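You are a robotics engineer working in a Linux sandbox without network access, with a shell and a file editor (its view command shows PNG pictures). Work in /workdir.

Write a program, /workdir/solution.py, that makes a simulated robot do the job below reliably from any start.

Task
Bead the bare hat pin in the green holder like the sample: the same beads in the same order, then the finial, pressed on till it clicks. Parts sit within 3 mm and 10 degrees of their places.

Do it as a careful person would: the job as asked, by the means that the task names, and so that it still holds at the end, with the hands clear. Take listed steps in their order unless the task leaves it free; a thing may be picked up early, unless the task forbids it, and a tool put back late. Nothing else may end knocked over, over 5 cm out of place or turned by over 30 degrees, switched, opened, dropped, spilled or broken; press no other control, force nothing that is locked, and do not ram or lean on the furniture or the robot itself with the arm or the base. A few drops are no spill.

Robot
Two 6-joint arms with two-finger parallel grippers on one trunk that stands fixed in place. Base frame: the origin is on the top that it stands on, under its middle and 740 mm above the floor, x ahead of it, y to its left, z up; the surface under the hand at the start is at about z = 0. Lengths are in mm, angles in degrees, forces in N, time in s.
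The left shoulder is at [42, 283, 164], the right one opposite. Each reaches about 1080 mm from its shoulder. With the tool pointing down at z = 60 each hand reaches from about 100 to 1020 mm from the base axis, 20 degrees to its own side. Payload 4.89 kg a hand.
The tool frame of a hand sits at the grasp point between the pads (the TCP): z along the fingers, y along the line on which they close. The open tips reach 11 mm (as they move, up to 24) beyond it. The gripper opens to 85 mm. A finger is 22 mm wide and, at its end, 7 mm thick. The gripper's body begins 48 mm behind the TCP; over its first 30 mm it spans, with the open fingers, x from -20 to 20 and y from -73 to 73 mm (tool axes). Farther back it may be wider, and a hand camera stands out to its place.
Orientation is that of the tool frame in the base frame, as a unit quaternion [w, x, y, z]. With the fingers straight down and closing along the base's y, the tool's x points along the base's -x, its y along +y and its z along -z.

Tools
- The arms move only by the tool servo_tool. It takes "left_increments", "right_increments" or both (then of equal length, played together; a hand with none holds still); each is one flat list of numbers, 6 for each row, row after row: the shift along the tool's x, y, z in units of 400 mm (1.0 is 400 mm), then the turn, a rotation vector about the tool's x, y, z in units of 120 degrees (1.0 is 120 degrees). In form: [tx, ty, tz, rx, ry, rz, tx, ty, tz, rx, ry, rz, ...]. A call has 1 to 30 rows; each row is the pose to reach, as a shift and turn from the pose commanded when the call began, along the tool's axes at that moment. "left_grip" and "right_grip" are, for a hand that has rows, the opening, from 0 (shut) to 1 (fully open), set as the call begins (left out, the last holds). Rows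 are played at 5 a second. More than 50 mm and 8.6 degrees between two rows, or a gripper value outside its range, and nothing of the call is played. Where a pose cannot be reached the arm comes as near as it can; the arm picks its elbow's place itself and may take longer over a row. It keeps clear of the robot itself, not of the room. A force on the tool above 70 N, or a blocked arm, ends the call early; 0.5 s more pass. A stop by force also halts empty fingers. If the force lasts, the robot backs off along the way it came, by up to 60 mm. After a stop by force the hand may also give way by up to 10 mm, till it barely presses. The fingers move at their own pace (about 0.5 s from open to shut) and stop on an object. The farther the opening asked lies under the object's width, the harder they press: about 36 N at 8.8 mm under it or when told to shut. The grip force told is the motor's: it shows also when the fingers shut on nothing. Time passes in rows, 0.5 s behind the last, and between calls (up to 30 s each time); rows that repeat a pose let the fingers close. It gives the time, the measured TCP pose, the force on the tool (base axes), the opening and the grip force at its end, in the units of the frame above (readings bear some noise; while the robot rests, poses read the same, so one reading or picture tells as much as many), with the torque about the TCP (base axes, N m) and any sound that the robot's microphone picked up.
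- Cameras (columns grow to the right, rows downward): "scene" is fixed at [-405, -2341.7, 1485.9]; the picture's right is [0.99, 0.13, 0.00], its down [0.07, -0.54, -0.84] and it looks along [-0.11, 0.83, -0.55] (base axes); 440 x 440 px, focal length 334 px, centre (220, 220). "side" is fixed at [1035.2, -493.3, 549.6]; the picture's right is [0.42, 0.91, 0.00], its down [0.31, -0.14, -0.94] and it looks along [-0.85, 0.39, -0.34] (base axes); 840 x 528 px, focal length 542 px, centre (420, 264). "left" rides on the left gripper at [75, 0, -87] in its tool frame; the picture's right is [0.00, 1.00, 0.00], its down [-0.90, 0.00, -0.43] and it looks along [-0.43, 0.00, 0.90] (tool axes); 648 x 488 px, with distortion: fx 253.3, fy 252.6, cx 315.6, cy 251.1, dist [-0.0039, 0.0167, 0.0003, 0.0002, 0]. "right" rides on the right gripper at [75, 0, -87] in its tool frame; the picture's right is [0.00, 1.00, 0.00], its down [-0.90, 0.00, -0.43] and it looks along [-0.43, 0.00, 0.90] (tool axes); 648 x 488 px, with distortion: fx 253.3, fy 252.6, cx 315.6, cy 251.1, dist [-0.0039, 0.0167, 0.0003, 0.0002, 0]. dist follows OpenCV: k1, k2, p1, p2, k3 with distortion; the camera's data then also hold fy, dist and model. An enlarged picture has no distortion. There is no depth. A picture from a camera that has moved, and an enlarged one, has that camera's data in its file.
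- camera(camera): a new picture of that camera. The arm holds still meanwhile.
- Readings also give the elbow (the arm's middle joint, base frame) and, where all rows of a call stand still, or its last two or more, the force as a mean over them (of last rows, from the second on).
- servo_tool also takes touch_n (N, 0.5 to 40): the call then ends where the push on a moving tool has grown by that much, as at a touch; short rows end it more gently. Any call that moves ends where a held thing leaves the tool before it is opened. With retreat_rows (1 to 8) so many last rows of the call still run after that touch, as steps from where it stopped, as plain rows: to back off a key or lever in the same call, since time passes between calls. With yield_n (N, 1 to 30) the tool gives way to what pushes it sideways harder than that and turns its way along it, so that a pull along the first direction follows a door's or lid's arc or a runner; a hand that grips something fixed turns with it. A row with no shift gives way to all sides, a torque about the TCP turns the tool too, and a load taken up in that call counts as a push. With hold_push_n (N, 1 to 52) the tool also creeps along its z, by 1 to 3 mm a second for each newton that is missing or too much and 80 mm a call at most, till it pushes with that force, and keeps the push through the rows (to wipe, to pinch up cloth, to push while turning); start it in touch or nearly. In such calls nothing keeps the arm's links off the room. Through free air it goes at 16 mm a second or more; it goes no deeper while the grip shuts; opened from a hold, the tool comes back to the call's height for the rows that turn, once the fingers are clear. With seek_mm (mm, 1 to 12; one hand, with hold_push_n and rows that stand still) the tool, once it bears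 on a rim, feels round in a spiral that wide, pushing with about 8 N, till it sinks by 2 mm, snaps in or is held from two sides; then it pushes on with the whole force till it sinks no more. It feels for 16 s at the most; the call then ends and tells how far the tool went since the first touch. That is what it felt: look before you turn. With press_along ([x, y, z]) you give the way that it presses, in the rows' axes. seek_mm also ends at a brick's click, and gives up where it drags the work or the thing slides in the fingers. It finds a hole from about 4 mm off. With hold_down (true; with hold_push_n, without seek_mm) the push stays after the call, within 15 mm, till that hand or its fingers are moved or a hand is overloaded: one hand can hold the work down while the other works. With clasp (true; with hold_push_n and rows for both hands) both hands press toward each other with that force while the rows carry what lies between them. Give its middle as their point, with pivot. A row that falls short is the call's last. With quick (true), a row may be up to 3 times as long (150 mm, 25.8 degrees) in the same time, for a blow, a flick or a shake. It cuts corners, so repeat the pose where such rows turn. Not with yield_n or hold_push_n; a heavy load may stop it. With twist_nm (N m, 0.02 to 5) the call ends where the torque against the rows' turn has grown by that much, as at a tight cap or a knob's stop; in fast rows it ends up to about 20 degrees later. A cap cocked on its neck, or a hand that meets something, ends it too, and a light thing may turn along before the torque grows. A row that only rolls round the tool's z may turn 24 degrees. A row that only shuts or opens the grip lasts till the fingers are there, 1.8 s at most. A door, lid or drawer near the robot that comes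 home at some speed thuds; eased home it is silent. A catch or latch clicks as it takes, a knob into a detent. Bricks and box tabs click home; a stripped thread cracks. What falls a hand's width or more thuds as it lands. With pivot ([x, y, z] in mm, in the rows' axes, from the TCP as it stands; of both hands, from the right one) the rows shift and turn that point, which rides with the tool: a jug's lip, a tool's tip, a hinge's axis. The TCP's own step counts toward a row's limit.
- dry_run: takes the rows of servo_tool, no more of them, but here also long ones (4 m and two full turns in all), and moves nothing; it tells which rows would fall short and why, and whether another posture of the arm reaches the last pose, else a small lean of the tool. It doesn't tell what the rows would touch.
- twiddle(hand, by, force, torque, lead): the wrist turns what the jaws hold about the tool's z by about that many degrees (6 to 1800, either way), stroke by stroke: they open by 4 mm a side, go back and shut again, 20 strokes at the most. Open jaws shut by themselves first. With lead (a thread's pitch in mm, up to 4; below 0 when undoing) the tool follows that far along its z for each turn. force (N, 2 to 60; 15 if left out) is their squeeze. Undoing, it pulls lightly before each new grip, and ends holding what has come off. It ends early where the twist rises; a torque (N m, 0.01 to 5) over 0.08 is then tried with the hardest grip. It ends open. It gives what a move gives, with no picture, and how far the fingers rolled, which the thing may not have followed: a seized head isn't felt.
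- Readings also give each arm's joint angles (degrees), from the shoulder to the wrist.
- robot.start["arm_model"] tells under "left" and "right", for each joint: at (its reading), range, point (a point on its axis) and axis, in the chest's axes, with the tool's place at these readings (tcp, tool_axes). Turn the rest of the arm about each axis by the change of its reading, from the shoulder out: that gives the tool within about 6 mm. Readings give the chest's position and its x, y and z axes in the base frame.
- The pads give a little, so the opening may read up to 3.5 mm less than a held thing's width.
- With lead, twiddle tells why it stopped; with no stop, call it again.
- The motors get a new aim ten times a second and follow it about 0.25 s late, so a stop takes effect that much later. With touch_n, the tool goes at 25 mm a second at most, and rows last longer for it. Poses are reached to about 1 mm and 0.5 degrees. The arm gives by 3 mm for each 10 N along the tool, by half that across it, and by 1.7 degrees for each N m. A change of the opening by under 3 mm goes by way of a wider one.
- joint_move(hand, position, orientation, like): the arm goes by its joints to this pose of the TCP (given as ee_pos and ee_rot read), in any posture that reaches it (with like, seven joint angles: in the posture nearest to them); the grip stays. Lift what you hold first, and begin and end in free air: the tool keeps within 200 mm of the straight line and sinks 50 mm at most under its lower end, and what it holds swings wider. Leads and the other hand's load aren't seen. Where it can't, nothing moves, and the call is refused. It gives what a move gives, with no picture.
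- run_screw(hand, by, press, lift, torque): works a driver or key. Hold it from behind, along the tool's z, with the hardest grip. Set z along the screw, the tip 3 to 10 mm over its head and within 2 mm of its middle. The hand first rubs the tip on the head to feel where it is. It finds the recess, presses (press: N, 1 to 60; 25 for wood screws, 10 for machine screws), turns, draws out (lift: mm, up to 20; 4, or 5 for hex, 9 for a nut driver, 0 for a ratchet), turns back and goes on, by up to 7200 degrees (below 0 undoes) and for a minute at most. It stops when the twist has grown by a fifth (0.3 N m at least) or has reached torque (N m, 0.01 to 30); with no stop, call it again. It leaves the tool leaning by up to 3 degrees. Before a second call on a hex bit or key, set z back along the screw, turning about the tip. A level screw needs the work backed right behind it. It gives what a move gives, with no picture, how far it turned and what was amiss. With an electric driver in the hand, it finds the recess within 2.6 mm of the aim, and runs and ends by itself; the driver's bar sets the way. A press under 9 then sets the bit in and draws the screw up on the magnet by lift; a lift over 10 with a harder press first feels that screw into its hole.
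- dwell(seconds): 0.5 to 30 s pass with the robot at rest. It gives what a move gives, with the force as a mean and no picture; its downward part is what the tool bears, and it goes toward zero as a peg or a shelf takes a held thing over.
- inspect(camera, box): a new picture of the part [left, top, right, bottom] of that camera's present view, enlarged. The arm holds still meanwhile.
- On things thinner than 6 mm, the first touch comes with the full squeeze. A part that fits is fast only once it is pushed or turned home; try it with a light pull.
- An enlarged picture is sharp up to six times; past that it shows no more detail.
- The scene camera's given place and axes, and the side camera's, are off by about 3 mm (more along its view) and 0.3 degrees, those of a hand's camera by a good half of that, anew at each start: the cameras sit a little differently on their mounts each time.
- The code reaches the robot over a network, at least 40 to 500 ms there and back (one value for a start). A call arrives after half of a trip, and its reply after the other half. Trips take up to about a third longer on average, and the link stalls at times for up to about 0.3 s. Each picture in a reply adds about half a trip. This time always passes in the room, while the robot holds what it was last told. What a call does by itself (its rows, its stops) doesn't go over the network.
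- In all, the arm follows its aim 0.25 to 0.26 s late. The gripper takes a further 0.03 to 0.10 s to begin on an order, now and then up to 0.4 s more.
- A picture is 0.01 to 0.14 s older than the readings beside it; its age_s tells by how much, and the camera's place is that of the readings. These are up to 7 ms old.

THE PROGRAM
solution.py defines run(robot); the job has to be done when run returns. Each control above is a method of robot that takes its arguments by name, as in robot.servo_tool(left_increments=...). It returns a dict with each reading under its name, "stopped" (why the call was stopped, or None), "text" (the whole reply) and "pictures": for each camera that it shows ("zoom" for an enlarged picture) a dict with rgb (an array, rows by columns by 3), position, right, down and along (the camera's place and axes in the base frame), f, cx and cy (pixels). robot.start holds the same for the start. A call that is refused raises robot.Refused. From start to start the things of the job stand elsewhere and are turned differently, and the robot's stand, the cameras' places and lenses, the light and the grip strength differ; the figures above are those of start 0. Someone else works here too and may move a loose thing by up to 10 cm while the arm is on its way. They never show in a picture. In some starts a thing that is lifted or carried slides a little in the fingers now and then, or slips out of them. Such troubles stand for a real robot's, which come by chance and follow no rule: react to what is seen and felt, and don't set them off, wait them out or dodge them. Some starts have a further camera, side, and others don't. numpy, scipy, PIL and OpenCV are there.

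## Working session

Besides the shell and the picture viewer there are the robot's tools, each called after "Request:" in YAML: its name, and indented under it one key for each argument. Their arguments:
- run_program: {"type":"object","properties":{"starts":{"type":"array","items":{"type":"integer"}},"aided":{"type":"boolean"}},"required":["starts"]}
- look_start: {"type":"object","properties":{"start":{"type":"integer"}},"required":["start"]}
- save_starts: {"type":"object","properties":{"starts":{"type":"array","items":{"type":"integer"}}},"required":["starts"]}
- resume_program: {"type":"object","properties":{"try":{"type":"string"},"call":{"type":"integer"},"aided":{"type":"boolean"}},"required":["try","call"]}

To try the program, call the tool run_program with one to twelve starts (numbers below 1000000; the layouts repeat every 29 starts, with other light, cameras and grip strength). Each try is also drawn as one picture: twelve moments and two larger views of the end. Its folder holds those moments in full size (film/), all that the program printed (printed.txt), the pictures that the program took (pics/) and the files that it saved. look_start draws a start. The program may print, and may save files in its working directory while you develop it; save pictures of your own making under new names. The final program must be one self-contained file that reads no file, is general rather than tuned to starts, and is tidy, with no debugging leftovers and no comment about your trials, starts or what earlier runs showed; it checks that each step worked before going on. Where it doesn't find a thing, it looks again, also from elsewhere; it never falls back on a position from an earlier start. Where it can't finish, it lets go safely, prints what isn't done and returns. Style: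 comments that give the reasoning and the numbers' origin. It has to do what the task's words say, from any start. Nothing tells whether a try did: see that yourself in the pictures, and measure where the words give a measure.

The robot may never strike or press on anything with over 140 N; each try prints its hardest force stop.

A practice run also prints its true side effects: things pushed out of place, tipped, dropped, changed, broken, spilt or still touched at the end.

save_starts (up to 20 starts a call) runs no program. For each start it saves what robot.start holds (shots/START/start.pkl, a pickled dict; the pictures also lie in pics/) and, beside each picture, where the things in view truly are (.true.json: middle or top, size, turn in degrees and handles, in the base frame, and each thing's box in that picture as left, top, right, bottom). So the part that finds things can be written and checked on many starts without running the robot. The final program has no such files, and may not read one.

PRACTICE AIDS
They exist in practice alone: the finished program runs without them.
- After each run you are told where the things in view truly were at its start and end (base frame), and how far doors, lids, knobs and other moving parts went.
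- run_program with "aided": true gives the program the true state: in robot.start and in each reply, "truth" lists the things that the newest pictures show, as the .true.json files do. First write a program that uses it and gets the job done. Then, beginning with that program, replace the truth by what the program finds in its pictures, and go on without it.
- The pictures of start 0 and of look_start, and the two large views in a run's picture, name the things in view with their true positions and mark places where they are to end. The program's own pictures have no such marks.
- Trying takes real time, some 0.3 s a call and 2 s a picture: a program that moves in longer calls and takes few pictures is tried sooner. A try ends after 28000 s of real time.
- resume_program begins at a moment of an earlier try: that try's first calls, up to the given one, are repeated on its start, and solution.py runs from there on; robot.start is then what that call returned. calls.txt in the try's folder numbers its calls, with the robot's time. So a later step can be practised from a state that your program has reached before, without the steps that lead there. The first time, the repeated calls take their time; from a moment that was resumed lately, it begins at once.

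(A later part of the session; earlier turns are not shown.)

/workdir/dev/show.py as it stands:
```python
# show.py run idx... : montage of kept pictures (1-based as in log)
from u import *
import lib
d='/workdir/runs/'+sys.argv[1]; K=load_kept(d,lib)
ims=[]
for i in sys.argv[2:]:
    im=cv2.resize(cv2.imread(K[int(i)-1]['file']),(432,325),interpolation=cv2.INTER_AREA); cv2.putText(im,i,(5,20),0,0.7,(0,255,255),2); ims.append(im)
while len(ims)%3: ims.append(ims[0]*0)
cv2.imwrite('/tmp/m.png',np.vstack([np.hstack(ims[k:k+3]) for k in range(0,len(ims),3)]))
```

Request:
run_program:
  starts: [31,32,35,36,37,39,44,47,50,51,53,57]

```text
start 31: the program ran to its end; ended at 653 s after 246 calls; force stops 0; side effects: none; picture: runs/015_start31/film.png
truly, at the start (base frame, mm): gold wheel bead middle [399.0, -72.0, 5.0], turned 85.0 degrees; teal barrel bead middle [410.0, 6.0, 10.0], turned 55.0 degrees; white round bead middle [341.0, -131.0, 10.0], turned -28.0 degrees; pink cube bead middle [237.0, -291.0, 8.0], turned 31.0 degrees; purple faceted bead middle [203.0, -83.0, 7.0], turned 100.0 degrees; gold wheel bead middle [454.0, -46.0, 5.0], turned 4.0 degrees; pin finial middle [464.0, 226.0, 13.0], turned -136.0 degrees; bare hat pin middle [350.0, -60.0, 100.0], turned -90.0 degrees; sample hat pin middle [510.0, -201.0, 115.0], turned -67.0 degrees; bead board middle [340.0, 140.0, 8.0], turned -90.0 degrees; blue cube bead middle [310.0, 140.0, 18.0], turned -90.0 degrees; red round bead middle [344.0, -254.0, 19.0], turned -88.0 degrees; orange barrel bead middle [283.0, -228.0, 20.0], turned -88.0 degrees; bead board middle [313.0, -227.0, 8.0], turned -88.0 degrees
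truly, at the end (base frame, mm): gold wheel bead middle [399.0, -72.0, 5.0], turned 85.0 degrees; teal barrel bead middle [350.0, -61.0, 110.0], turned 74.0 degrees; white round bead middle [351.0, -60.0, 129.0], turned -23.0 degrees; pink cube bead middle [351.0, -60.0, 146.0], turned 120.0 degrees; purple faceted bead middle [351.0, -60.0, 161.0], turned 75.0 degrees; gold wheel bead middle [351.0, -60.0, 95.0], turned -17.0 degrees; pin finial middle [464.0, 226.0, 13.0], turned -136.0 degrees
Not done: the gold wheel bead is not on the pin after eight tries (neither hand can get at the gold wheel bead). On the pin: gold wheel bead, teal barrel bead, white round bead, pink cube bead, purple faceted bead.

start 32: the program ran to its end; ended at 703 s after 318 calls; force stops 0; side effects: hp board tipped; picture: runs/015_start32/film.png
truly, at the start (base frame, mm): gold wheel bead middle [142.0, -40.0, 5.0], turned 52.0 degrees; teal barrel bead middle [331.0, -129.0, 10.0], turned -3.0 degrees; white round bead middle [347.0, 270.0, 9.0], turned 48.0 degrees; pink cube bead middle [337.0, -349.0, 8.0], turned 19.0 degrees; purple faceted bead middle [112.0, 200.0, 18.0], turned -162.0 degrees; gold wheel bead middle [321.0, 35.0, 5.0], turned 109.0 degrees; pin finial middle [43.0, -75.0, 13.0], turned 57.0 degrees; sample hat pin middle [419.0, -199.0, 115.0], turned -90.0 degrees; bare hat pin middle [250.0, -60.0, 100.0], turned -90.0 degrees; vacuum pot switch middle [855.0, 102.0, 98.0], turned to 0.0 degrees (shut 0.0, open 90.0); pliers middle [878.0, -49.0, 68.0], turned 90.0 degrees
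truly, at the end (base frame, mm): gold wheel bead middle [251.0, -60.0, 95.0], turned 9.0 degrees; teal barrel bead middle [251.0, -60.0, 110.0], turned 7.0 degrees; white round bead middle [251.0, -59.0, 129.0], turned -14.0 degrees; pink cube bead middle [251.0, -59.0, 146.0], turned 142.0 degrees; purple faceted bead middle [-100.0, -215.0, 7.0], turned 83.0 degrees; gold wheel bead middle [323.0, 35.0, 5.0], turned 107.0 degrees; pin finial middle [43.0, -75.0, 13.0], turned 57.0 degrees
truly, parts that move: vacuum pot switch turns from 0 (shut) to 90 (open) degrees: 0 at the start, 0 to 0 on the way, 0 at the end; vacuum pot lid turns from 0 (shut) to 100 (open) degrees: -0 at the start, -0 to -0 on the way, -0 at the end; vacuum pot vent turns from 0 (shut) to 90 (open) degrees: 0 at the start, 0 to 0 on the way, 0 at the end
Not done: no purple faceted bead was found. On the pin: gold wheel bead, teal barrel bead, white round bead, pink cube bead.

start 35: the program ran to its end; ended at 480 s after 194 calls; force stops 0; side effects: none; picture: runs/015_start35/film.png
truly, at the start (base frame, mm): gold wheel bead middle [347.0, 20.0, 5.0], turned 149.0 degrees; teal barrel bead middle [73.0, -12.0, 10.0], turned 22.0 degrees; white round bead middle [251.0, 13.0, 19.0], turned 104.0 degrees; pink cube bead middle [98.0, -205.0, 8.0], turned -112.0 degrees; purple faceted bead middle [69.0, -123.0, 7.0], turned -70.0 degrees; gold wheel bead middle [396.0, -123.0, 5.0], turned 49.0 degrees; pin finial middle [351.0, 66.0, 13.0], turned 171.0 degrees; sample hat pin middle [463.0, -50.0, 115.0], turned -97.0 degrees; red round bead middle [270.0, -288.0, 19.0], turned -90.0 degrees; vacuum pot switch middle [855.0, 102.0, 98.0], turned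 to 0.0 degrees (shut 0.0, open 90.0); vacuum pot lid middle [920.0, 230.0, 198.0], turned to -0.0 degrees (shut 0.0, open 100.0); bare hat pin middle [250.0, -60.0, 100.0], turned -90.0 degrees; bead board middle [240.0, -260.0, 8.0], turned -90.0 degrees
truly, at the end (base frame, mm): gold wheel bead middle [250.0, -60.0, 95.0], turned 166.0 degrees; teal barrel bead middle [250.0, -60.0, 110.0], turned -6.0 degrees; white round bead middle [251.0, -60.0, 129.0], turned 120.0 degrees; pink cube bead middle [251.0, -60.0, 146.0], turned -74.0 degrees; purple faceted bead middle [251.0, -60.0, 161.0], turned -105.0 degrees; gold wheel bead middle [251.0, -60.0, 173.0], turned 92.0 degrees; pin finial middle [250.0, -60.0, 192.0], turned 142.0 degrees
truly, parts that move: vacuum pot switch turns from 0 (shut) to 90 (open) degrees: 0 at the start, 0 to 0 on the way, 0 at the end; vacuum pot lid turns from 0 (shut) to 100 (open) degrees: -0 at the start, -0 to -0 on the way, -0 at the end

start 36: the program ran to its end; ended at 658 s after 256 calls; force stops 0; side effects: none; picture: runs/015_start36/film.png
truly, at the start (base frame, mm): gold wheel bead middle [115.0, 167.0, 5.0], turned -102.0 degrees; teal barrel bead middle [224.0, 73.0, 10.0], turned -94.0 degrees; white round bead middle [236.0, -48.0, 9.0], turned -83.0 degrees; pink cube bead middle [263.0, 23.0, 8.0], turned 155.0 degrees; purple faceted bead middle [391.0, 64.0, 7.0], turned 155.0 degrees; gold wheel bead middle [428.0, -164.0, 9.0], turned -76.0 degrees; pin finial middle [454.0, 61.0, 13.0], turned 111.0 degrees; sample hat pin middle [535.0, -93.0, 115.0], turned -105.0 degrees; bare hat pin middle [350.0, -10.0, 100.0], turned -90.0 degrees; red round bead middle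 [391.0, -281.0, 19.0], turned -120.0 degrees; orange barrel bead middle [354.0, -227.0, 20.0], turned -120.0 degrees; bead board middle [340.0, 190.0, 8.0], turned -90.0 degrees; blue cube bead middle [310.0, 190.0, 18.0], turned -90.0 degrees; bead board middle [380.0, -242.0, 8.0], turned -120.0 degrees
truly, at the end (base frame, mm): gold wheel bead middle [350.0, -11.0, 95.0], turned -165.0 degrees; teal barrel bead middle [350.0, -11.0, 110.0], turned -95.0 degrees; white round bead middle [350.0, -11.0, 129.0], turned -82.0 degrees; pink cube bead middle [350.0, -11.0, 146.0], turned 165.0 degrees; purple faceted bead middle [350.0, -11.0, 161.0], turned 150.0 degrees; gold wheel bead middle [350.0, -11.0, 173.0], turned -60.0 degrees; pin finial middle [350.0, -10.0, 192.0], turned 125.0 degrees

start 37: the program ran to its end; ended at 89 s after 34 calls; force stops 0; side effects: none; picture: runs/015_start37/film.png
truly, at the start (base frame, mm): teal barrel bead middle [116.0, -129.0, 10.0], turned -99.0 degrees; white round bead middle [433.0, 62.0, 9.0], turned 142.0 degrees; pink cube bead middle [162.0, 19.0, 8.0], turned 0.0 degrees; purple faceted bead middle [228.0, 71.0, 7.0], turned -71.0 degrees; gold wheel bead middle [381.0, -32.0, 5.0], turned -160.0 degrees; pin finial middle [237.0, 297.0, 8.0], turned -2.0 degrees; bare hat pin middle [250.0, -10.0, 100.0], turned -90.0 degrees; sample hat pin middle [407.0, -164.0, 115.0], turned -116.0 degrees; blue cube bead middle [221.0, 184.0, 18.0], turned -88.0 degrees; bead board middle [251.0, 186.0, 8.0], turned -88.0 degrees; red round bead middle [270.0, -238.0, 19.0], turned -90.0 degrees; orange barrel bead middle [210.0, -210.0, 20.0], turned -90.0 degrees; bead board middle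 [240.0, -210.0, 8.0], turned -90.0 degrees
truly, at the end (base frame, mm): teal barrel bead middle [116.0, -129.0, 10.0], turned -99.0 degrees; white round bead middle [433.0, 62.0, 9.0], turned 142.0 degrees; pink cube bead middle [162.0, 19.0, 8.0], turned 0.0 degrees; purple faceted bead middle [228.0, 71.0, 7.0], turned -71.0 degrees; gold wheel bead middle [381.0, -32.0, 5.0], turned -160.0 degrees; pin finial middle [237.0, 297.0, 8.0], turned -2.0 degrees; bare hat pin middle [250.0, -10.0, 100.0], turned -90.0 degrees; sample hat pin middle [407.0, -164.0, 115.0], turned -116.0 degrees; red round bead middle [270.0, -238.0, 19.0], turned -90.0 degrees; orange barrel bead middle [210.0, -210.0, 20.0], turned -90.0 degrees; bead board middle [240.0, -210.0, 8.0], turned -90.0 degrees
truly, parts that move: vacuum pot switch turns from 0 (shut) to 90 (open) degrees: 0 at the start, 0 to 0 on the way, 0 at the end
Not done: the sample's beads could not be read. On the pin: nothing.
Not done: the right arm has no free way to stand back. On the pin: nothing.

start 39: the program ran to its end; ended at 480 s after 218 calls; force stops 0; side effects: none; picture: runs/015_start39/film.png
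truly, at the start (base frame, mm): teal barrel bead middle [387.0, -121.0, 8.0], turned -102.0 degrees; white round bead middle [375.0, -140.0, 9.0], turned 113.0 degrees; pink cube bead middle [262.0, 50.0, 8.0], turned 106.0 degrees; purple faceted bead middle [264.0, -21.0, 7.0], turned 95.0 degrees; gold wheel bead middle [400.0, -241.0, 5.0], turned -78.0 degrees; pin finial middle [401.0, 35.0, 23.0], turned 18.0 degrees; bare hat pin middle [300.0, -110.0, 100.0], turned -90.0 degrees; blue cube bead middle [377.0, 99.0, 18.0], turned -106.0 degrees; bead board middle [406.0, 91.0, 8.0], turned -106.0 degrees
truly, at the end (base frame, mm): gold wheel bead middle [299.0, -110.0, 95.0], turned 105.0 degrees; teal barrel bead middle [299.0, -110.0, 110.0], turned -125.0 degrees; white round bead middle [300.0, -110.0, 129.0], turned 99.0 degrees; pink cube bead middle [299.0, -110.0, 146.0], turned 91.0 degrees; purple faceted bead middle [300.0, -111.0, 161.0], turned 91.0 degrees; gold wheel bead middle [299.0, -110.0, 173.0], turned -29.0 degrees; pin finial middle [300.0, -110.0, 192.0], turned -11.0 degrees

start 44: the program ran to its end; ended at 111 s after 37 calls; force stops 0; side effects: none; picture: runs/015_start44/film.png
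truly, at the start (base frame, mm): gold wheel bead middle [135.0, -5.0, 5.0], turned -64.0 degrees; white round bead middle [297.0, 76.0, 9.0], turned 101.0 degrees; pink cube bead middle [343.0, 11.0, 8.0], turned 58.0 degrees; gold wheel bead middle [293.0, -13.0, 5.0], turned 123.0 degrees; pin finial middle [140.0, 148.0, 23.0], turned -119.0 degrees; bare hat pin middle [200.0, -10.0, 100.0], turned -90.0 degrees; sample hat pin middle [380.0, -89.0, 115.0], turned -100.0 degrees
truly, at the end (base frame, mm): white round bead middle [297.0, 76.0, 9.0], turned 101.0 degrees; pink cube bead middle [343.0, 11.0, 8.0], turned 58.0 degrees; gold wheel bead middle [293.0, -13.0, 5.0], turned 123.0 degrees; sample hat pin middle [380.0, -89.0, 115.0], turned -100.0 degrees; bare hat pin middle [200.0, -10.0, 100.0], turned -90.0 degrees
truly, parts that move: vacuum pot switch turns from 0 (shut) to 90 (open) degrees: 0 at the start, 0 to 0 on the way, 0 at the end; vacuum pot lid turns from 0 (shut) to 100 (open) degrees: -0 at the start, -0 to -0 on the way, -0 at the end
Not done: the sample's beads could not be read. On the pin: nothing.
Not done: the right arm has no free way to stand back. On the pin: nothing.

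start 47: the program ran to its end; ended at 118 s after 46 calls; force stops 0; side effects: none; picture: runs/015_start47/film.png
truly, at the start (base frame, mm): gold wheel bead middle [134.0, 9.0, 5.0], turned 84.0 degrees; teal barrel bead middle [254.0, -169.0, 20.0], turned -3.0 degrees; white round bead middle [184.0, 270.0, 9.0], turned 0.0 degrees; pink cube bead middle [40.0, -140.0, 8.0], turned -91.0 degrees; purple faceted bead middle [240.0, 16.0, 7.0], turned -111.0 degrees; gold wheel bead middle [219.0, -367.0, 5.0], turned 27.0 degrees; pin finial middle [306.0, 128.0, 13.0], turned 69.0 degrees; sample hat pin middle [288.0, -37.0, 115.0], turned -89.0 degrees; bare hat pin middle [200.0, -60.0, 100.0], turned -90.0 degrees
truly, at the end (base frame, mm): gold wheel bead middle [134.0, 9.0, 5.0], turned 84.0 degrees; teal barrel bead middle [254.0, -169.0, 20.0], turned -3.0 degrees; white round bead middle [184.0, 270.0, 9.0], turned 0.0 degrees; pink cube bead middle [40.0, -140.0, 8.0], turned -91.0 degrees; purple faceted bead middle [240.0, 16.0, 7.0], turned -111.0 degrees; gold wheel bead middle [219.0, -367.0, 5.0], turned 27.0 degrees; pin finial middle [306.0, 128.0, 13.0], turned 69.0 degrees
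truly, parts that move: vacuum pot switch turns from 0 (shut) to 90 (open) degrees: 0 at the start, 0 to 0 on the way, 0 at the end; vacuum pot lid turns from 0 (shut) to 100 (open) degrees: -0 at the start, -0 to -0 on the way, -0 at the end
Not done: the sample's beads could not be read. On the pin: nothing.

start 50: the program ran to its end; ended at 548 s after 213 calls; force stops 0; side effects: none; picture: runs/015_start50/film.png
truly, at the start (base frame, mm): gold wheel bead middle [431.0, -24.0, 5.0], turned -127.0 degrees; teal barrel bead middle [255.0, -182.0, 10.0], turned -52.0 degrees; white round bead middle [121.0, -63.0, 9.0], turned 27.0 degrees; pink cube bead middle [183.0, -167.0, 8.0], turned -98.0 degrees; purple faceted bead middle [339.0, 78.0, 17.0], turned -120.0 degrees; gold wheel bead middle [122.0, -282.0, 5.0], turned -137.0 degrees; pin finial middle [231.0, -51.0, 13.0], turned -125.0 degrees; sample hat pin middle [465.0, -216.0, 115.0], turned -91.0 degrees; bare hat pin middle [300.0, -110.0, 100.0], turned -90.0 degrees; red round bead middle [320.0, -338.0, 19.0], turned -90.0 degrees; bead board middle [296.0, 108.0, 8.0], turned -84.0 degrees; blue cube bead middle [266.0, 105.0, 18.0], turned -84.0 degrees; bead board middle [290.0, -310.0, 8.0], turned -90.0 degrees; orange barrel bead middle [260.0, -310.0, 20.0], turned -90.0 degrees
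truly, at the end (base frame, mm): gold wheel bead middle [299.0, -110.0, 95.0], turned -143.0 degrees; teal barrel bead middle [300.0, -110.0, 110.0], turned -11.0 degrees; white round bead middle [300.0, -110.0, 129.0], turned 19.0 degrees; pink cube bead middle [300.0, -110.0, 146.0], turned -120.0 degrees; purple faceted bead middle [300.0, -109.0, 161.0], turned -105.0 degrees; gold wheel bead middle [299.0, -109.0, 173.0], turned -76.0 degrees; pin finial middle [300.0, -110.0, 192.0], turned -140.0 degrees
truly, parts that move: vacuum pot switch turns from 0 (shut) to 90 (open) degrees: 0 at the start, 0 to 0 on the way, 0 at the end

start 51: the program ran to its end; ended at 493 s after 188 calls; force stops 0; side effects: none; picture: runs/015_start51/film.png
truly, at the start (base frame, mm): gold wheel bead middle [220.0, 77.0, 15.0], turned 36.0 degrees; teal barrel bead middle [185.0, -250.0, 8.0], turned -169.0 degrees; white round bead middle [334.0, -34.0, 9.0], turned 128.0 degrees; pink cube bead middle [393.0, -241.0, 8.0], turned -63.0 degrees; purple faceted bead middle [269.0, -28.0, 7.0], turned 5.0 degrees; gold wheel bead middle [71.0, -117.0, 5.0], turned -132.0 degrees; pin finial middle [371.0, -119.0, 13.0], turned -104.0 degrees; vacuum pot lid middle [920.0, 180.0, 198.0], turned to -0.0 degrees (shut 0.0, open 100.0); sample hat pin middle [466.0, -98.0, 115.0], turned -122.0 degrees; vacuum pot switch middle [855.0, 52.0, 98.0], turned to 0.0 degrees (shut 0.0, open 90.0)
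truly, at the end (base frame, mm): gold wheel bead middle [250.0, -110.0, 95.0], turned 43.0 degrees; teal barrel bead middle [250.0, -111.0, 110.0], turned -173.0 degrees; white round bead middle [249.0, -111.0, 129.0], turned 113.0 degrees; pink cube bead middle [249.0, -111.0, 146.0], turned -15.0 degrees; purple faceted bead middle [250.0, -111.0, 161.0], turned 15.0 degrees; gold wheel bead middle [249.0, -111.0, 173.0], turned -179.0 degrees; pin finial middle [250.0, -110.0, 192.0], turned -74.0 degrees
truly, parts that move: vacuum pot lid turns from 0 (shut) to 100 (open) degrees: -0 at the start, -0 to -0 on the way, -0 at the end; vacuum pot switch turns from 0 (shut) to 90 (open) degrees: 0 at the start, 0 to 0 on the way, 0 at the end

start 53: the program ran to its end; ended at 424 s after 191 calls; force stops 0; side effects: none; picture: runs/015_start53/film.png
truly, at the start (base frame, mm): gold wheel bead middle [425.0, -97.0, 5.0], turned -106.0 degrees; teal barrel bead middle [401.0, 13.0, 10.0], turned 139.0 degrees; white round bead middle [275.0, -29.0, 10.0], turned 88.0 degrees; purple faceted bead middle [411.0, -140.0, 7.0], turned -11.0 degrees; gold wheel bead middle [270.0, -166.0, 15.0], turned -148.0 degrees; pin finial middle [268.0, 0.0, 13.0], turned -161.0 degrees; sample hat pin middle [518.0, -42.0, 115.0], turned -50.0 degrees; bare hat pin middle [350.0, -60.0, 100.0], turned -90.0 degrees; bead board middle [340.0, 140.0, 8.0], turned -90.0 degrees; blue cube bead middle [310.0, 140.0, 18.0], turned -90.0 degrees
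truly, at the end (base frame, mm): gold wheel bead middle [351.0, -60.0, 95.0], turned -135.0 degrees; teal barrel bead middle [351.0, -59.0, 110.0], turned 157.0 degrees; purple faceted bead middle [350.0, -59.0, 161.0], turned -15.0 degrees; pin finial middle [350.0, -60.0, 192.0], turned -162.0 degrees

start 57: the program ran to its end; ended at 450 s after 193 calls; force stops 0; side effects: none; picture: runs/015_start57/film.png
truly, at the start (base frame, mm): gold wheel bead middle [152.0, 17.0, 5.0], turned -175.0 degrees; teal barrel bead middle [256.0, -109.0, 10.0], turned 134.0 degrees; white round bead middle [425.0, -102.0, 9.0], turned -97.0 degrees; pink cube bead middle [325.0, -6.0, 12.0], turned 146.0 degrees; purple faceted bead middle [274.0, -66.0, 7.0], turned -84.0 degrees; gold wheel bead middle [477.0, -200.0, 5.0], turned 69.0 degrees; pin finial middle [194.0, 17.0, 13.0], turned -130.0 degrees; sample hat pin middle [515.0, -82.0, 115.0], turned -82.0 degrees; bare hat pin middle [350.0, -60.0, 100.0], turned -90.0 degrees; bead board middle [340.0, 140.0, 8.0], turned -90.0 degrees; blue cube bead middle [310.0, 140.0, 18.0], turned -90.0 degrees; red round bead middle [370.0, -288.0, 19.0], turned -90.0 degrees; bead board middle [340.0, -260.0, 8.0], turned -90.0 degrees
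truly, at the end (base frame, mm): gold wheel bead middle [350.0, -60.0, 173.0], turned 136.0 degrees; teal barrel bead middle [351.0, -59.0, 110.0], turned 148.0 degrees; white round bead middle [350.0, -60.0, 129.0], turned -80.0 degrees; pink cube bead middle [350.0, -60.0, 146.0], turned 90.0 degrees; purple faceted bead middle [350.0, -60.0, 161.0], turned -105.0 degrees; gold wheel bead middle [350.0, -60.0, 95.0], turned 105.0 degrees; pin finial middle [350.0, -60.0, 192.0], turned -162.0 degrees
```

```bash
cd /workdir && grep -v 'play \|on pin\|  tip' runs/015_start32/log.txt | cut -c1-190 | head -90
```

```text
[8 5s]    slab (90, 60, 8) [251.49 -60.12   4.  ] 91 0.41
[8 10s]    slab (110, 60, 40) [ 419.56 -199.61   20.  ] 90 0.35
[8 14s]    slab (170, 120, 10) [148.07 142.36   5.  ] 96 0.72
[8 14s]    slab (170, 120, 10) [ 241.17 -272.27    5.  ] 106 0.7
[16 17s] calibrated [ 0.28  0.48  0.08  0.05 -0.04 -0.01 -0.42 -0.35 -0.11] [0.06 0.07 0.06 0.07 0.09 0.11 0.18 0.15]
[16 20s]    spot gold wheel bead [(0.69, [213.0, -281.0, 21.0]), (0.66, [143.0, -39.0, 7.0]), (0.62, [322.0, 34.0, 8.0])]
[16 21s]    spot teal barrel bead [(0.93, [332.0, -130.0, 12.0])]
[16 22s]    spot white round bead [(0.8, [348.0, 270.0, 10.0]), (0.18, [91.0, 209.0, 14.0]), (0.18, [280.0, -281.0, 18.0])]
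[16 23s]    spot pink cube bead [(0.37, [338.0, -349.0, 9.0])]
[16 23s]    spot purple faceted bead [(0.59, [114.0, 199.0, 20.0])]
[16 23s]    spot red round bead [(0.67, [278.0, -293.0, 18.0])]
[16 24s]    spot orange barrel bead [(0.78, [213.0, -281.0, 20.0]), (0.55, [143.0, -40.0, 8.0]), (0.49, [322.0, 34.0, 8.0])]
[16 24s]    spot blue cube bead [(0.69, [118.0, 139.0, 20.0])]
[16 30s]    spot finial [(0.59, [45.0, -75.0, 16.0]), (0.42, [338.0, -345.0, 10.0]), (0.29, [114.0, 47.0, 7.0])]
[17 30s] sample ['gold wheel bead', 'teal barrel bead', 'white round bead', 'pink cube bead', 'purple faceted bead', 'gold wheel bead']
[18 31s] sample ['gold wheel bead', 'teal barrel bead', 'white round bead', 'pink cube bead', 'purple faceted bead', 'gold wheel bead']
[19 32s]    measure gold wheel bead 1 [143.15 -41.95   6.77] 2 [0.78 0.87 0.74]
[20 34s]    measure gold wheel bead 2 [143.54 -40.07   4.94] 1 [0.78 0.88 0.51]
[20 34s] grasp right gold wheel bead 0.84 z [ 0.  0. -1.] y [-0.59  0.81  0.  ] at [ 0.    0.   20.48] 27.4
[21 34s]    confirm [ 0.08 -0.04  0.  ] [0.85 0.89] 0.94
[21 34s]    gripped 17.1 [-0.32 -0.29  0.68] [-1.1  0.   0.4]
[22 36s]    in hand [ 0.52 -0.16  2.46] free [ 1.03 -0.2   1.78] tilt 2.1 edges 0.78 tip [ 0.02 -0.19  0.  ] 0.78 lowest 120.0
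[22 36s]    lowered True [  0.54   0.63 -71.61] of 72.0 [-0.2 -0.2  0.2] 17.5
[24 37s]    measure teal barrel bead 1 [ 331.17 -129.43   10.74] 0 [0.88 0.86 1.  ]
[25 38s]    measure teal barrel bead 2 [ 332.02 -129.47    9.99] 0 [0.88 0.87 0.99]
[25 39s] grasp right teal barrel bead 0.09 z [ 0.  0. -1.] y [0.86 0.5  0.  ] at [ 0.   0.  16.5] 26.9
[26 39s]    confirm [ 0.1  -0.43  0.  ] [0.88 0.88] 0.98
[26 39s]    gripped 16.0 [-0.52 -0.09 -0.29] [-0.2  0.4  0.3]
[27 40s]    in hand [ 0.17 -0.14  0.84] free [ 0.22 -0.19  0.78] tilt 0.4 edges 0.87 tip [ 0.44 -0.17  0.  ] 0.8 lowest 125.0
[27 40s]    lowered True [  0.31  -0.76 -72.04] of 72.0 [ 0.5  0.5 -0.8] 16.0
[29 41s]    measure white round bead 1 [347.45 268.74  10.35] 1 [0.78 0.82 0.98]
[30 42s]    measure white round bead 2 [348.03 269.07   9.21] 0 [0.8  0.86 0.98]
[30 43s] grasp right white round bead 0.1 z [ 0.  0. -1.] y [0.01 1.   0.  ] at [ 0.    0.   16.38] 30.1
[31 43s]    confirm [-0.39  0.29  0.  ] [0.79 0.87] 1.0
[31 43s]    gripped 20.0 [-0.64 -0.76 -1.29] [-0.4 -0.4  0. ]
[32 44s]    in hand [ 0.14 -0.08  0.69] free [ 0.37 -0.1   0.4 ] tilt 0.5 edges 0.77 tip [-0.05  0.14  0.  ] 0.8 lowest 129.5
[32 44s]    lowered True [  0.43   0.43 -65.97] of 66.5 [ 0.5 -0.1 -0.3] 20.0
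[41 47s]    spot gold wheel bead [(0.65, [212.0, -280.0, 22.0]), (0.59, [322.0, 35.0, 8.0]), (0.08, [43.0, -80.0, 10.0])]
[41 48s]    spot teal barrel bead []
[41 49s]    spot white round bead [(0.19, [92.0, 210.0, 14.0]), (0.17, [280.0, -281.0, 19.0]), (0.15, [269.0, -21.0, 16.0])]
[41 49s]    spot pink cube bead [(0.31, [338.0, -349.0, 7.0])]
[41 50s]    spot purple faceted bead [(0.57, [113.0, 201.0, 18.0])]
[41 50s]    spot red round bead [(0.63, [278.0, -292.0, 19.0])]
[41 50s]    spot orange barrel bead [(0.78, [212.0, -282.0, 19.0]), (0.43, [321.0, 34.0, 8.0])]
[41 50s]    spot blue cube bead [(0.68, [117.0, 140.0, 17.0])]
[42 52s]    measure pink cube bead 1 [ 337.74 -349.9     7.24] 89 [0.77 0.   0.33]
[43 55s]    measure pink cube bead 2 [ 338.01 -349.45    8.01] 91 [0.76 0.87 0.65]
[43 56s] grasp right pink cube bead 0.53 z [ 0.  0. -1.] y [0.92 0.4  0.  ] at [ 0.    0.   17.52] 26.0
[44 56s]    confirm [-0.06 -0.38  0.  ] [0.83 0.91] 0.98
[44 56s]    gripped 16.2 [0.62 0.46 0.17] [0.6 0.7 0.4]
[45 57s]    in hand [ 1.27 -0.31  0.19] free [ 0.19 -0.41  1.77] tilt 0.5 edges 0.78 tip [0.28 0.73 0.  ] 0.93 lowest 146.5
[45 57s]    lowered True [  0.55   0.21 -47.56] of 48.5 [-0.7 -0.7  0.9] 16.2
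[47 58s]    measure purple faceted bead 1 [113.56 199.56  17.91] 0 [0.77 0.82 0.93]
[48 61s]    measure purple faceted bead 2 [113.7  199.5   17.88] 2 [0.78 0.81 0.94]
[48 61s] grasp right purple faceted bead 0.34 z [ 0.  0. -1.] y [-0.98  0.22  0.  ] at [ 0.    0.   18.42] 29.1
[49 61s]    confirm [-0.25  0.08  0.  ] [0.81 0.87] 0.94
[49 61s]    gripped 19.0 [ 0.84 -0.69  0.1 ] [ 0.3  0.4 -0.9]
[49 62s] TROUBLE the right arm did not reach its pose (stopped in row 10 (right hand): the held thing left the tool; the commanded pose is now the measured one)
[55 64s]    spot gold wheel bead [(0.63, [325.0, 33.0, 8.0]), (0.03, [211.0, -22.0, 8.0]), (0.02, [181.0, 83.0, 13.0])]
[55 64s]    spot teal barrel bead []
[55 65s]    spot white round bead [(0.19, [245.0, 327.0, 9.0]), (0.14, [299.0, -9.0, 8.0]), (0.14, [200.0, 142.0, 14.0])]
[55 65s]    spot pink cube bead []
[55 66s]    spot purple faceted bead [(0.54, [222.0, 132.0, 13.0])]
[55 66s]    spot red round bead []
[55 66s]    spot orange barrel bead [(0.24, [322.0, 32.0, 8.0])]
[55 66s]    spot blue cube bead [(0.6, [184.0, -78.0, 6.0])]
[56 68s]    measure purple faceted bead 1 [220.94 130.78  16.28] 7 [0.74 0.79 0.76]
[57 70s]    measure purple faceted bead 2 [222.57 130.68  18.82] 10 [0.78 0.92 0.86]
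[57 70s] grasp right purple faceted bead 0.53 z [ 0.04 -0.04 -1.  ] y [ 0.67 -0.74  0.06] at [ 0.   -0.   18.42] 29.1
[58 70s]    confirm [-0.17  0.06  0.  ] [0.8  0.85] 0.83
[58 70s]    gripped 19.3 [ 0.31  1.47 -0.11] [-0.9  0.5  2.6]
[59 72s]    in hand [-0.12 -0.05 -0.28] free [-1.   -0.07  0.93] tilt 5.6 edges 0.72 tip [0. 0. 0.] 0.19 lowest 161.5
[60 73s]    in hand [0.58 0.46 3.13] free [1.91 0.63 1.33] tilt 2.0 edges 0.51 tip [0. 0. 0.] 0.34 lowest 161.5
[60 73s]    lowered False [-7.53  2.3  15.81] of 32.5 [ 0.4  0.4 -0.7] 7.1
[60 73s] TROUBLE the purple faceted bead slipped out of the fingers
[66 75s]    spot gold wheel bead [(0.4, [325.0, 34.0, 7.0]), (0.05, [64.0, -179.0, 8.0]), (0.04, [99.0, -186.0, 7.0])]
[66 75s]    spot teal barrel bead []
[66 76s]    spot white round bead [(0.28, [117.0, -126.0, 10.0]), (0.26, [164.0, -189.0, 8.0]), (0.18, [277.0, -22.0, 16.0])]
[66 76s]    spot pink cube bead []
[66 76s]    spot purple faceted bead []
[66 77s]    spot red round bead []
[66 77s]    spot orange barrel bead [(0.14, [325.0, 34.0, 9.0])]
[66 77s]    spot blue cube bead []
[74 81s]    spot gold wheel bead [(0.67, [213.0, -281.0, 20.0]), (0.55, [324.0, 34.0, 9.0]), (0.07, [36.0, 334.0, 13.0])]
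[74 81s]    spot teal barrel bead []
[74 83s]    spot white round bead [(0.18, [280.0, -281.0, 19.0]), (0.16, [269.0, -20.0, 12.0]), (0.14, [272.0, -185.0, 8.0])]
[74 83s]    spot pink cube bead []
[74 83s]    spot purple faceted bead []
[74 83s]    spot red round bead [(0.62, [278.0, -293.0, 19.0])]
[74 84s]    spot orange barrel bead [(0.77, [212.0, -281.0, 20.0]), (0.5, [324.0, 35.0, 9.0])]
```

View /workdir/runs/015_start32/film.png

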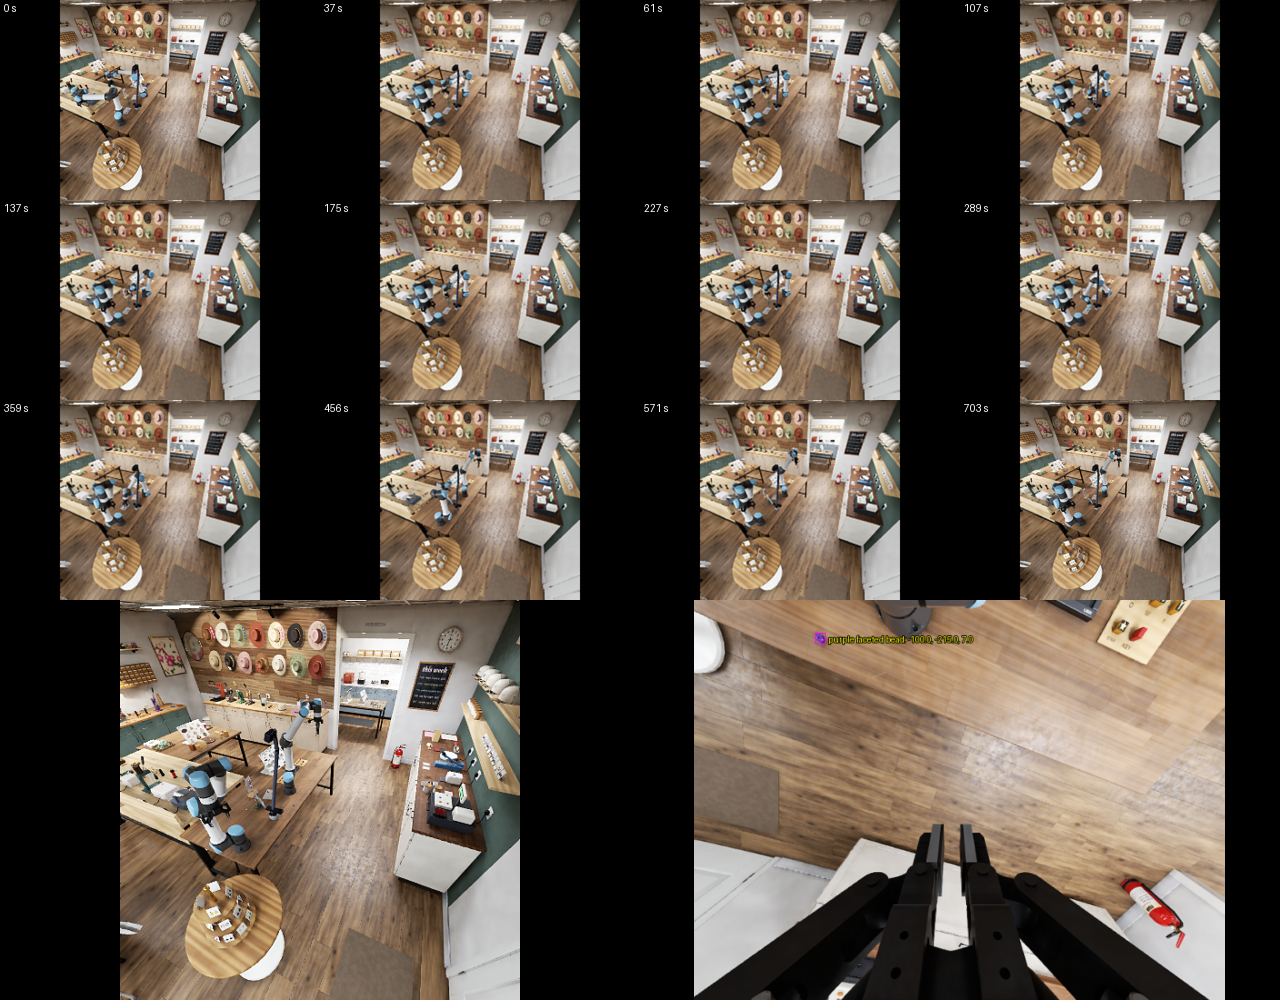

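```bash
cd /workdir && grep -n '^\[\(4[6-9]\|5[0-9]\|60\) ' runs/015_start32/log.txt | grep -v 'spot\|on pin' | cut -c1-230; cd dev; python3 show.py 015_start32 47 48 49 50 53 54 55 56 57 58 59 60
```

```text
162:[46 57s]       play right 12 miss [0.38 2.1  1.15] [ 0.    0.   -0.12] force [ 0.6 -0.6 -0.2]   
163:[47 58s]    measure purple faceted bead 1 [113.56 199.56  17.91] 0 [0.77 0.82 0.93]
164:[47 59s]       play right 11 miss [-0.26 -0.45 -0.4 ] [ 0.   -0.04  0.  ] force [ 0.7 -0.4 -0.4]   
165:[48 61s]    measure purple faceted bead 2 [113.7  199.5   17.88] 2 [0.78 0.81 0.94]
166:[48 61s]       play right 4 miss [-0.34 -0.43 -0.36] [ 0.03 -0.04  0.11] force [-0.2  0.5  0.3]   
167:[48 61s]       play right 15 miss [-0.8 -0.4 -0.7] [0.04 0.32 0.08] force [ 0.1 -0.6 -0.4]   
168:[48 61s] grasp right purple faceted bead 0.34 z [ 0.  0. -1.] y [-0.98  0.22  0.  ] at [ 0.    0.   18.42] 29.1
169:[49 61s]    confirm [-0.25  0.08  0.  ] [0.81 0.87] 0.94
170:[49 61s]       play right 14 miss [ 1.04 -0.59 -0.  ] [0.04 0.32 0.07] force [ 0.4  0.3 -0.2]   
171:[49 61s]       play right 4 miss [ 0.79 -0.67  0.09] [ 0.04  0.31 -0.08] force [ 0.3  0.4 -0.9]   
172:[49 61s]    gripped 19.0 [ 0.84 -0.69  0.1 ] [ 0.3  0.4 -0.9]
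173:[49 61s]       play right 4 miss [ 1.09 -0.67 -0.61] [0.02 0.15 0.08] force [ 0.2  0.  -1.4]   
174:[49 61s]       play right 6 miss [ 0.8 -0.3 -0.6] [-0.06  0.08  0.08] force [-0.3 -0.5 -1.8]   
175:[49 62s]       play right 14 miss [-15.71  78.44 -21.02] [0.43 0.19 0.87] force [ 0.4 -0.6  0. ] stopped in row 10 (right hand): the held thing left the tool; the commanded pose is now the measured one  thud, thud
176:[49 62s] TROUBLE the right arm did not reach its pose (stopped in row 10 (right hand): the held thing left the tool; the commanded pose is now the measured one)
177:[49 62s]       play right 8 miss [-1.3 -0.3 -1.5] [0.17 0.13 0.25] force [-0.7  0.3 -0.6]   
179:[50 62s]       play right 8 miss [-0.1   0.03  0.53] [-0.13 -0.21 -0.03] force [ 0.2 -0.6 -0.3]   
181:[51 62s]       play right 10 miss [ 0.39  0.29 -0.18] [ 0.09 -0.09 -0.02] force [ 0.2 -0.1 -0.1]   
183:[52 62s]       play right 12 miss [-1.38 -0.15 -0.4 ] [ 0.02  0.14 -0.01] force [0.2 0.4 0.5]   
184:[53 62s]       play right 5 miss [-1.38 -0.15 -0.4 ] [ 0.02  0.14 -0.01] force [-0.5 -0.1  0.7]   
185:[54 62s]       play right 11 miss [ 1.82 -2.27 -0.8 ] [ 0.1  -0.06 -0.1 ] force [0.1 0.1 0. ]   
194:[55 66s]       play right 9 miss [ 0.86  0.8  -1.61] [ 0.18 -0.1   0.08] force [ 0.1  0.3 -0.5]   
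195:[56 68s]    measure purple faceted bead 1 [220.94 130.78  16.28] 7 [0.74 0.79 0.76]
196:[56 68s]       play right 10 miss [0.67 0.37 1.66] [0.24 0.39 0.03] force [-0.7  0.1  0.3]   
197:[57 70s]    measure purple faceted bead 2 [222.57 130.68  18.82] 10 [0.78 0.92 0.86]
198:[57 70s]       play right 4 miss [0.65 0.23 1.3 ] [0.2  0.36 0.04] force [-0.7  0.4  0.5]   
199:[57 70s]       play right 20 miss [-0.12  1.32 -0.13] [ 0.26 -0.1   0.15] force [ 0.5 -0.1  0. ]   
200:[57 70s] grasp right purple faceted bead 0.53 z [ 0.04 -0.04 -1.  ] y [ 0.67 -0.74  0.06] at [ 0.   -0.   18.42] 29.1
201:[58 70s]    confirm [-0.17  0.06  0.  ] [0.8  0.85] 0.83
202:[58 70s]       play right 14 miss [ 0.41  1.47 -0.11] [ 0.23 -0.09  0.13] force [-0.5  0.7  0. ]   
203:[58 70s]       play right 4 miss [ 0.24  1.24 -0.15] [ 0.19 -0.08  0.13] force [-0.9  0.5  2.6]   
204:[58 70s]    gripped 19.3 [ 0.31  1.47 -0.11] [-0.9  0.5  2.6]
205:[58 70s]       play right 4 miss [-0.66  0.04  0.15] [0.26 0.07 0.12] force [-0.9  0.  -0.6]   
206:[58 70s]       play right 5 miss [-1.02  0.32  1.17] [0.13 0.02 0.11] force [ 0.5 -0.1 -1.8]   
207:[58 71s]       play right 19 miss [0.18 0.   0.51] [-0.03  0.    0.46] force [-0.1  0.  -1.7]   
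208:[59 72s]    in hand [-0.12 -0.05 -0.28] free [-1.   -0.07  0.93] tilt 5.6 edges 0.72 tip [0. 0. 0.] 0.19 lowest 161.5
209:[59 72s]       play right 7 miss [0.67 0.81 0.27] [-0.12 -0.01  0.28] force [-0.4  0.1 -0.8]   
210:[60 73s]    in hand [0.58 0.46 3.13] free [1.91 0.63 1.33] tilt 2.0 edges 0.51 tip [0. 0. 0.] 0.34 lowest 161.5
211:[60 73s]       play right 5 miss [-7.53  2.3   8.81] [-0.51  0.39  0.12] force [ 0.4  0.4 -0.7] stopped in row 1 (right hand): the force on the tool changed by as much as was asked; the commanded pose now lies on the row's lin
212:[60 73s]    lowered False [-7.53  2.3  15.81] of 32.5 [ 0.4  0.4 -0.7] 7.1
213:[60 73s]       play right 3 miss [0.5  1.52 1.1 ] [-0.33  0.02  0.13] force [ 0.7 -0.2 -0.4]   
214:[60 73s] TROUBLE the purple faceted bead slipped out of the fingers
215:[60 73s]       play right 8 miss [ 1.12  0.26 -0.3 ] [ 0.01  0.24 -0.12] force [-0.3 -0.5  0.1]   
```

View /tmp/m.png

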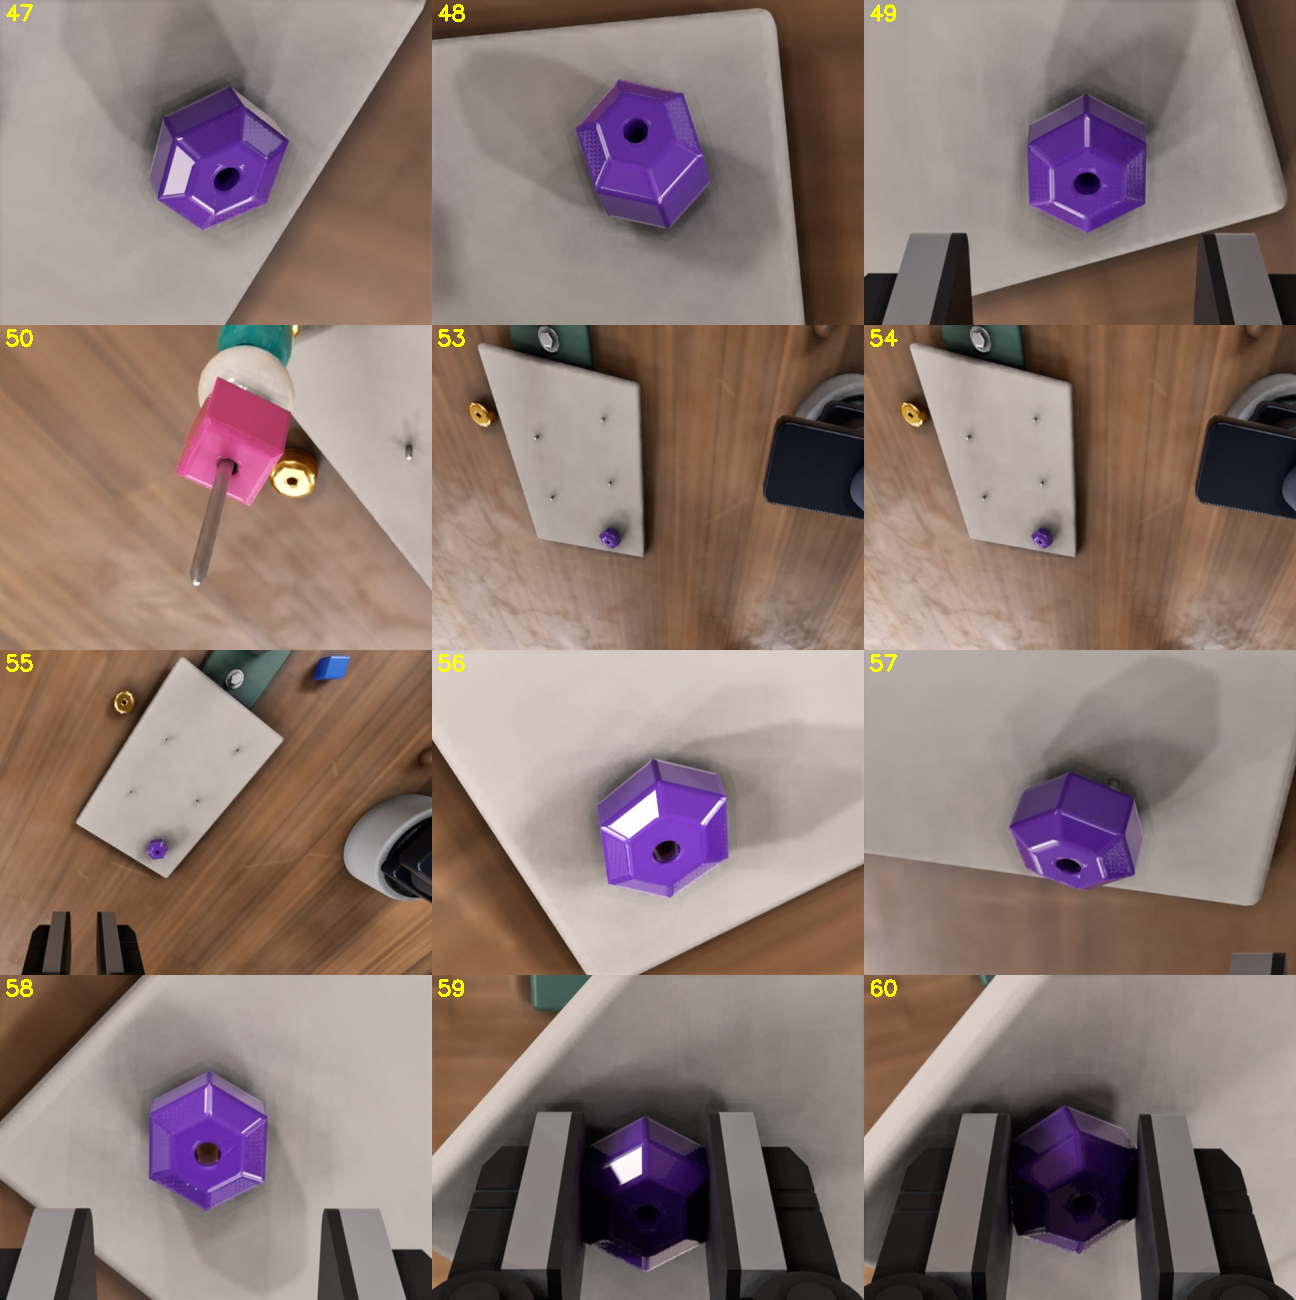

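```bash
cd /workdir && for s in 37 44 47; do echo == $s; grep -v 'play \|  tip\|spot' runs/015_start$s/log.txt | cut -c1-170 | head -32; done; echo == 31;  grep -v 'play \|on pin\|  tip\|spot' runs/015_start31/log.txt | cut -c1-190 | tail -32 | head -18
```

```text
== 37
[8 5s]    slab (90, 60, 8) [251.02 -10.82   4.  ] 91 0.35
[8 9s]    slab (110, 60, 40) [ 247.8  -466.09   20.  ] 0 0.33
[8 9s]    slab (110, 60, 40) [ 406.82 -164.52   20.  ] 64 0.28
[8 12s]    slab (170, 120, 10) [ 239.92 -210.4     5.  ] 90 0.72
[8 13s]    slab (170, 120, 10) [251.06 184.9    5.  ] 92 0.7
[16 16s] calibrated [-0.15 -0.39  0.31 -0.14 -0.03 -0.03 -0.78 -0.16 -0.35] [0.08 0.05 0.04 0.11 0.22 0.07 0.08 0.14]
[17 32s] END []
== 44
[8 5s]    slab (90, 60, 8) [200.73 -12.02   4.  ] 91 0.41
[8 9s]    slab (110, 60, 40) [ 227.29 -497.15   20.  ] 90 0.33
[8 9s]    slab (110, 60, 40) [379.62 -89.91  20.  ] 79 0.31
[8 9s]    slab (110, 60, 40) [ 136.19 -496.58   20.  ] 86 0.29
[8 13s]    slab (170, 120, 10) [ 189.84 -211.11    5.  ] 90 0.72
[8 13s]    slab (170, 120, 10) [214.01 191.74   5.  ] 67 0.69
[16 17s] calibrated [-0.32  1.92  1.86  0.22 -0.    0.04 -0.68  0.84  0.29] [0.04 0.13 0.21 0.1  0.07 0.14 0.26 0.09]
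[17 32s]    on pin 89.5 [0. 0. 0. 0. 0. 0. 0. 0.]
[17 32s] sample []
[18 32s]    on pin 89.5 [0. 0. 0. 0. 0. 0. 0. 0.]
[18 32s] sample []
[19 33s] END []
== 47
[8 5s]    slab (90, 60, 8) [199.94 -59.17   4.  ] 91 0.48
[8 9s]    slab (110, 60, 40) [284.04 -36.37  20.  ] 92 0.52
[8 12s]    slab (170, 120, 10) [190.7  140.32   5.  ] 90 0.71
[8 12s]    slab (170, 120, 10) [ 177.78 -212.23    5.  ] 71 0.71
[16 16s] calibrated [ 0.54 -0.95  2.22 -0.12 -0.1  -0.06  1.04 -1.45  0.05] [0.17 0.09 0.12 0.16 0.11 0.07 0.04 0.18]
[17 31s]    on pin 89.5 [0.   0.   0.01 0.   0.   0.   0.   0.  ]
[17 31s] sample []
[18 31s]    on pin 89.5 [0.   0.   0.01 0.   0.   0.   0.   0.  ]
[18 31s] sample []
[19 31s]    on pin 89.5 [0.   0.   0.01 0.   0.   0.   0.   0.  ]
[19 31s] sample []
[20 31s]    on pin 89.5 [0.   0.   0.01 0.   0.   0.   0.   0.  ]
[20 31s] sample []
[21 31s]    on pin 89.5 [0.   0.   0.01 0.   0.   0.   0.   0.  ]
[21 31s] sample []
[22 31s] END []
== 31
[51 72s]    in hand [-0.33 -0.08 -1.27] free [-1.44 -0.09  0.24] tilt 0.4 edges 0.75 tip [0.49 0.1  0.  ] 0.79 lowest 161.5
[51 72s]    lowered True [ -0.09  -0.42 -31.52] of 32.5 [-0.5 -0.1  0.7] 19.1
[53 74s]    measure gold wheel bead 1 [399.47 -74.08   5.84] 2 [0.76 0.82 0.93]
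[54 76s]    measure gold wheel bead 2 [399.11 -73.2    4.43] 1 [0.8  0.83 0.65]
[54 77s] TROUBLE neither hand can get at the gold wheel bead
[55 78s]    measure gold wheel bead 1 [ 284.21 -228.1    20.25] 47 [0.38 0.32 0.8 ]
[59 84s]    measure gold wheel bead 1 [399.26 -72.93   4.75] 3 [0.74 0.9  0.35]
[60 85s]    measure gold wheel bead 2 [399.14 -73.3    4.65] 1 [0.78 0.8  0.41]
[60 87s] TROUBLE neither hand can get at the gold wheel bead
[64 93s]    measure gold wheel bead 1 [399.28 -72.56   5.38] 2 [0.76 0.86 0.37]
[65 95s]    measure gold wheel bead 2 [399.08 -73.09   4.55] 2 [0.73 0.87 0.39]
[66 97s]    measure gold wheel bead 3 [399.16 -72.94   4.78] 1 [0.77 0.87 0.54]
[66 99s] TROUBLE neither hand can get at the gold wheel bead
[70 105s]    measure gold wheel bead 1 [399.32 -72.42   5.65] 2 [0.78 0.83 0.35]
[71 106s]    measure gold wheel bead 2 [399.05 -73.18   4.4 ] 2 [0.73 0.85 0.38]
[72 108s]    measure gold wheel bead 3 [399.07 -73.21   4.58] 1 [0.78 0.82 0.56]
[72 110s] TROUBLE neither hand can get at the gold wheel bead
[76 116s]    measure gold wheel bead 1 [399.46 -72.97   5.34] 1 [0.82 0.83 0.35]
```

```bash
cd /workdir/dev; python3 show.py 015_start47 1 2 7 17 18 19 20 21 8
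```

```text
(no output)
```

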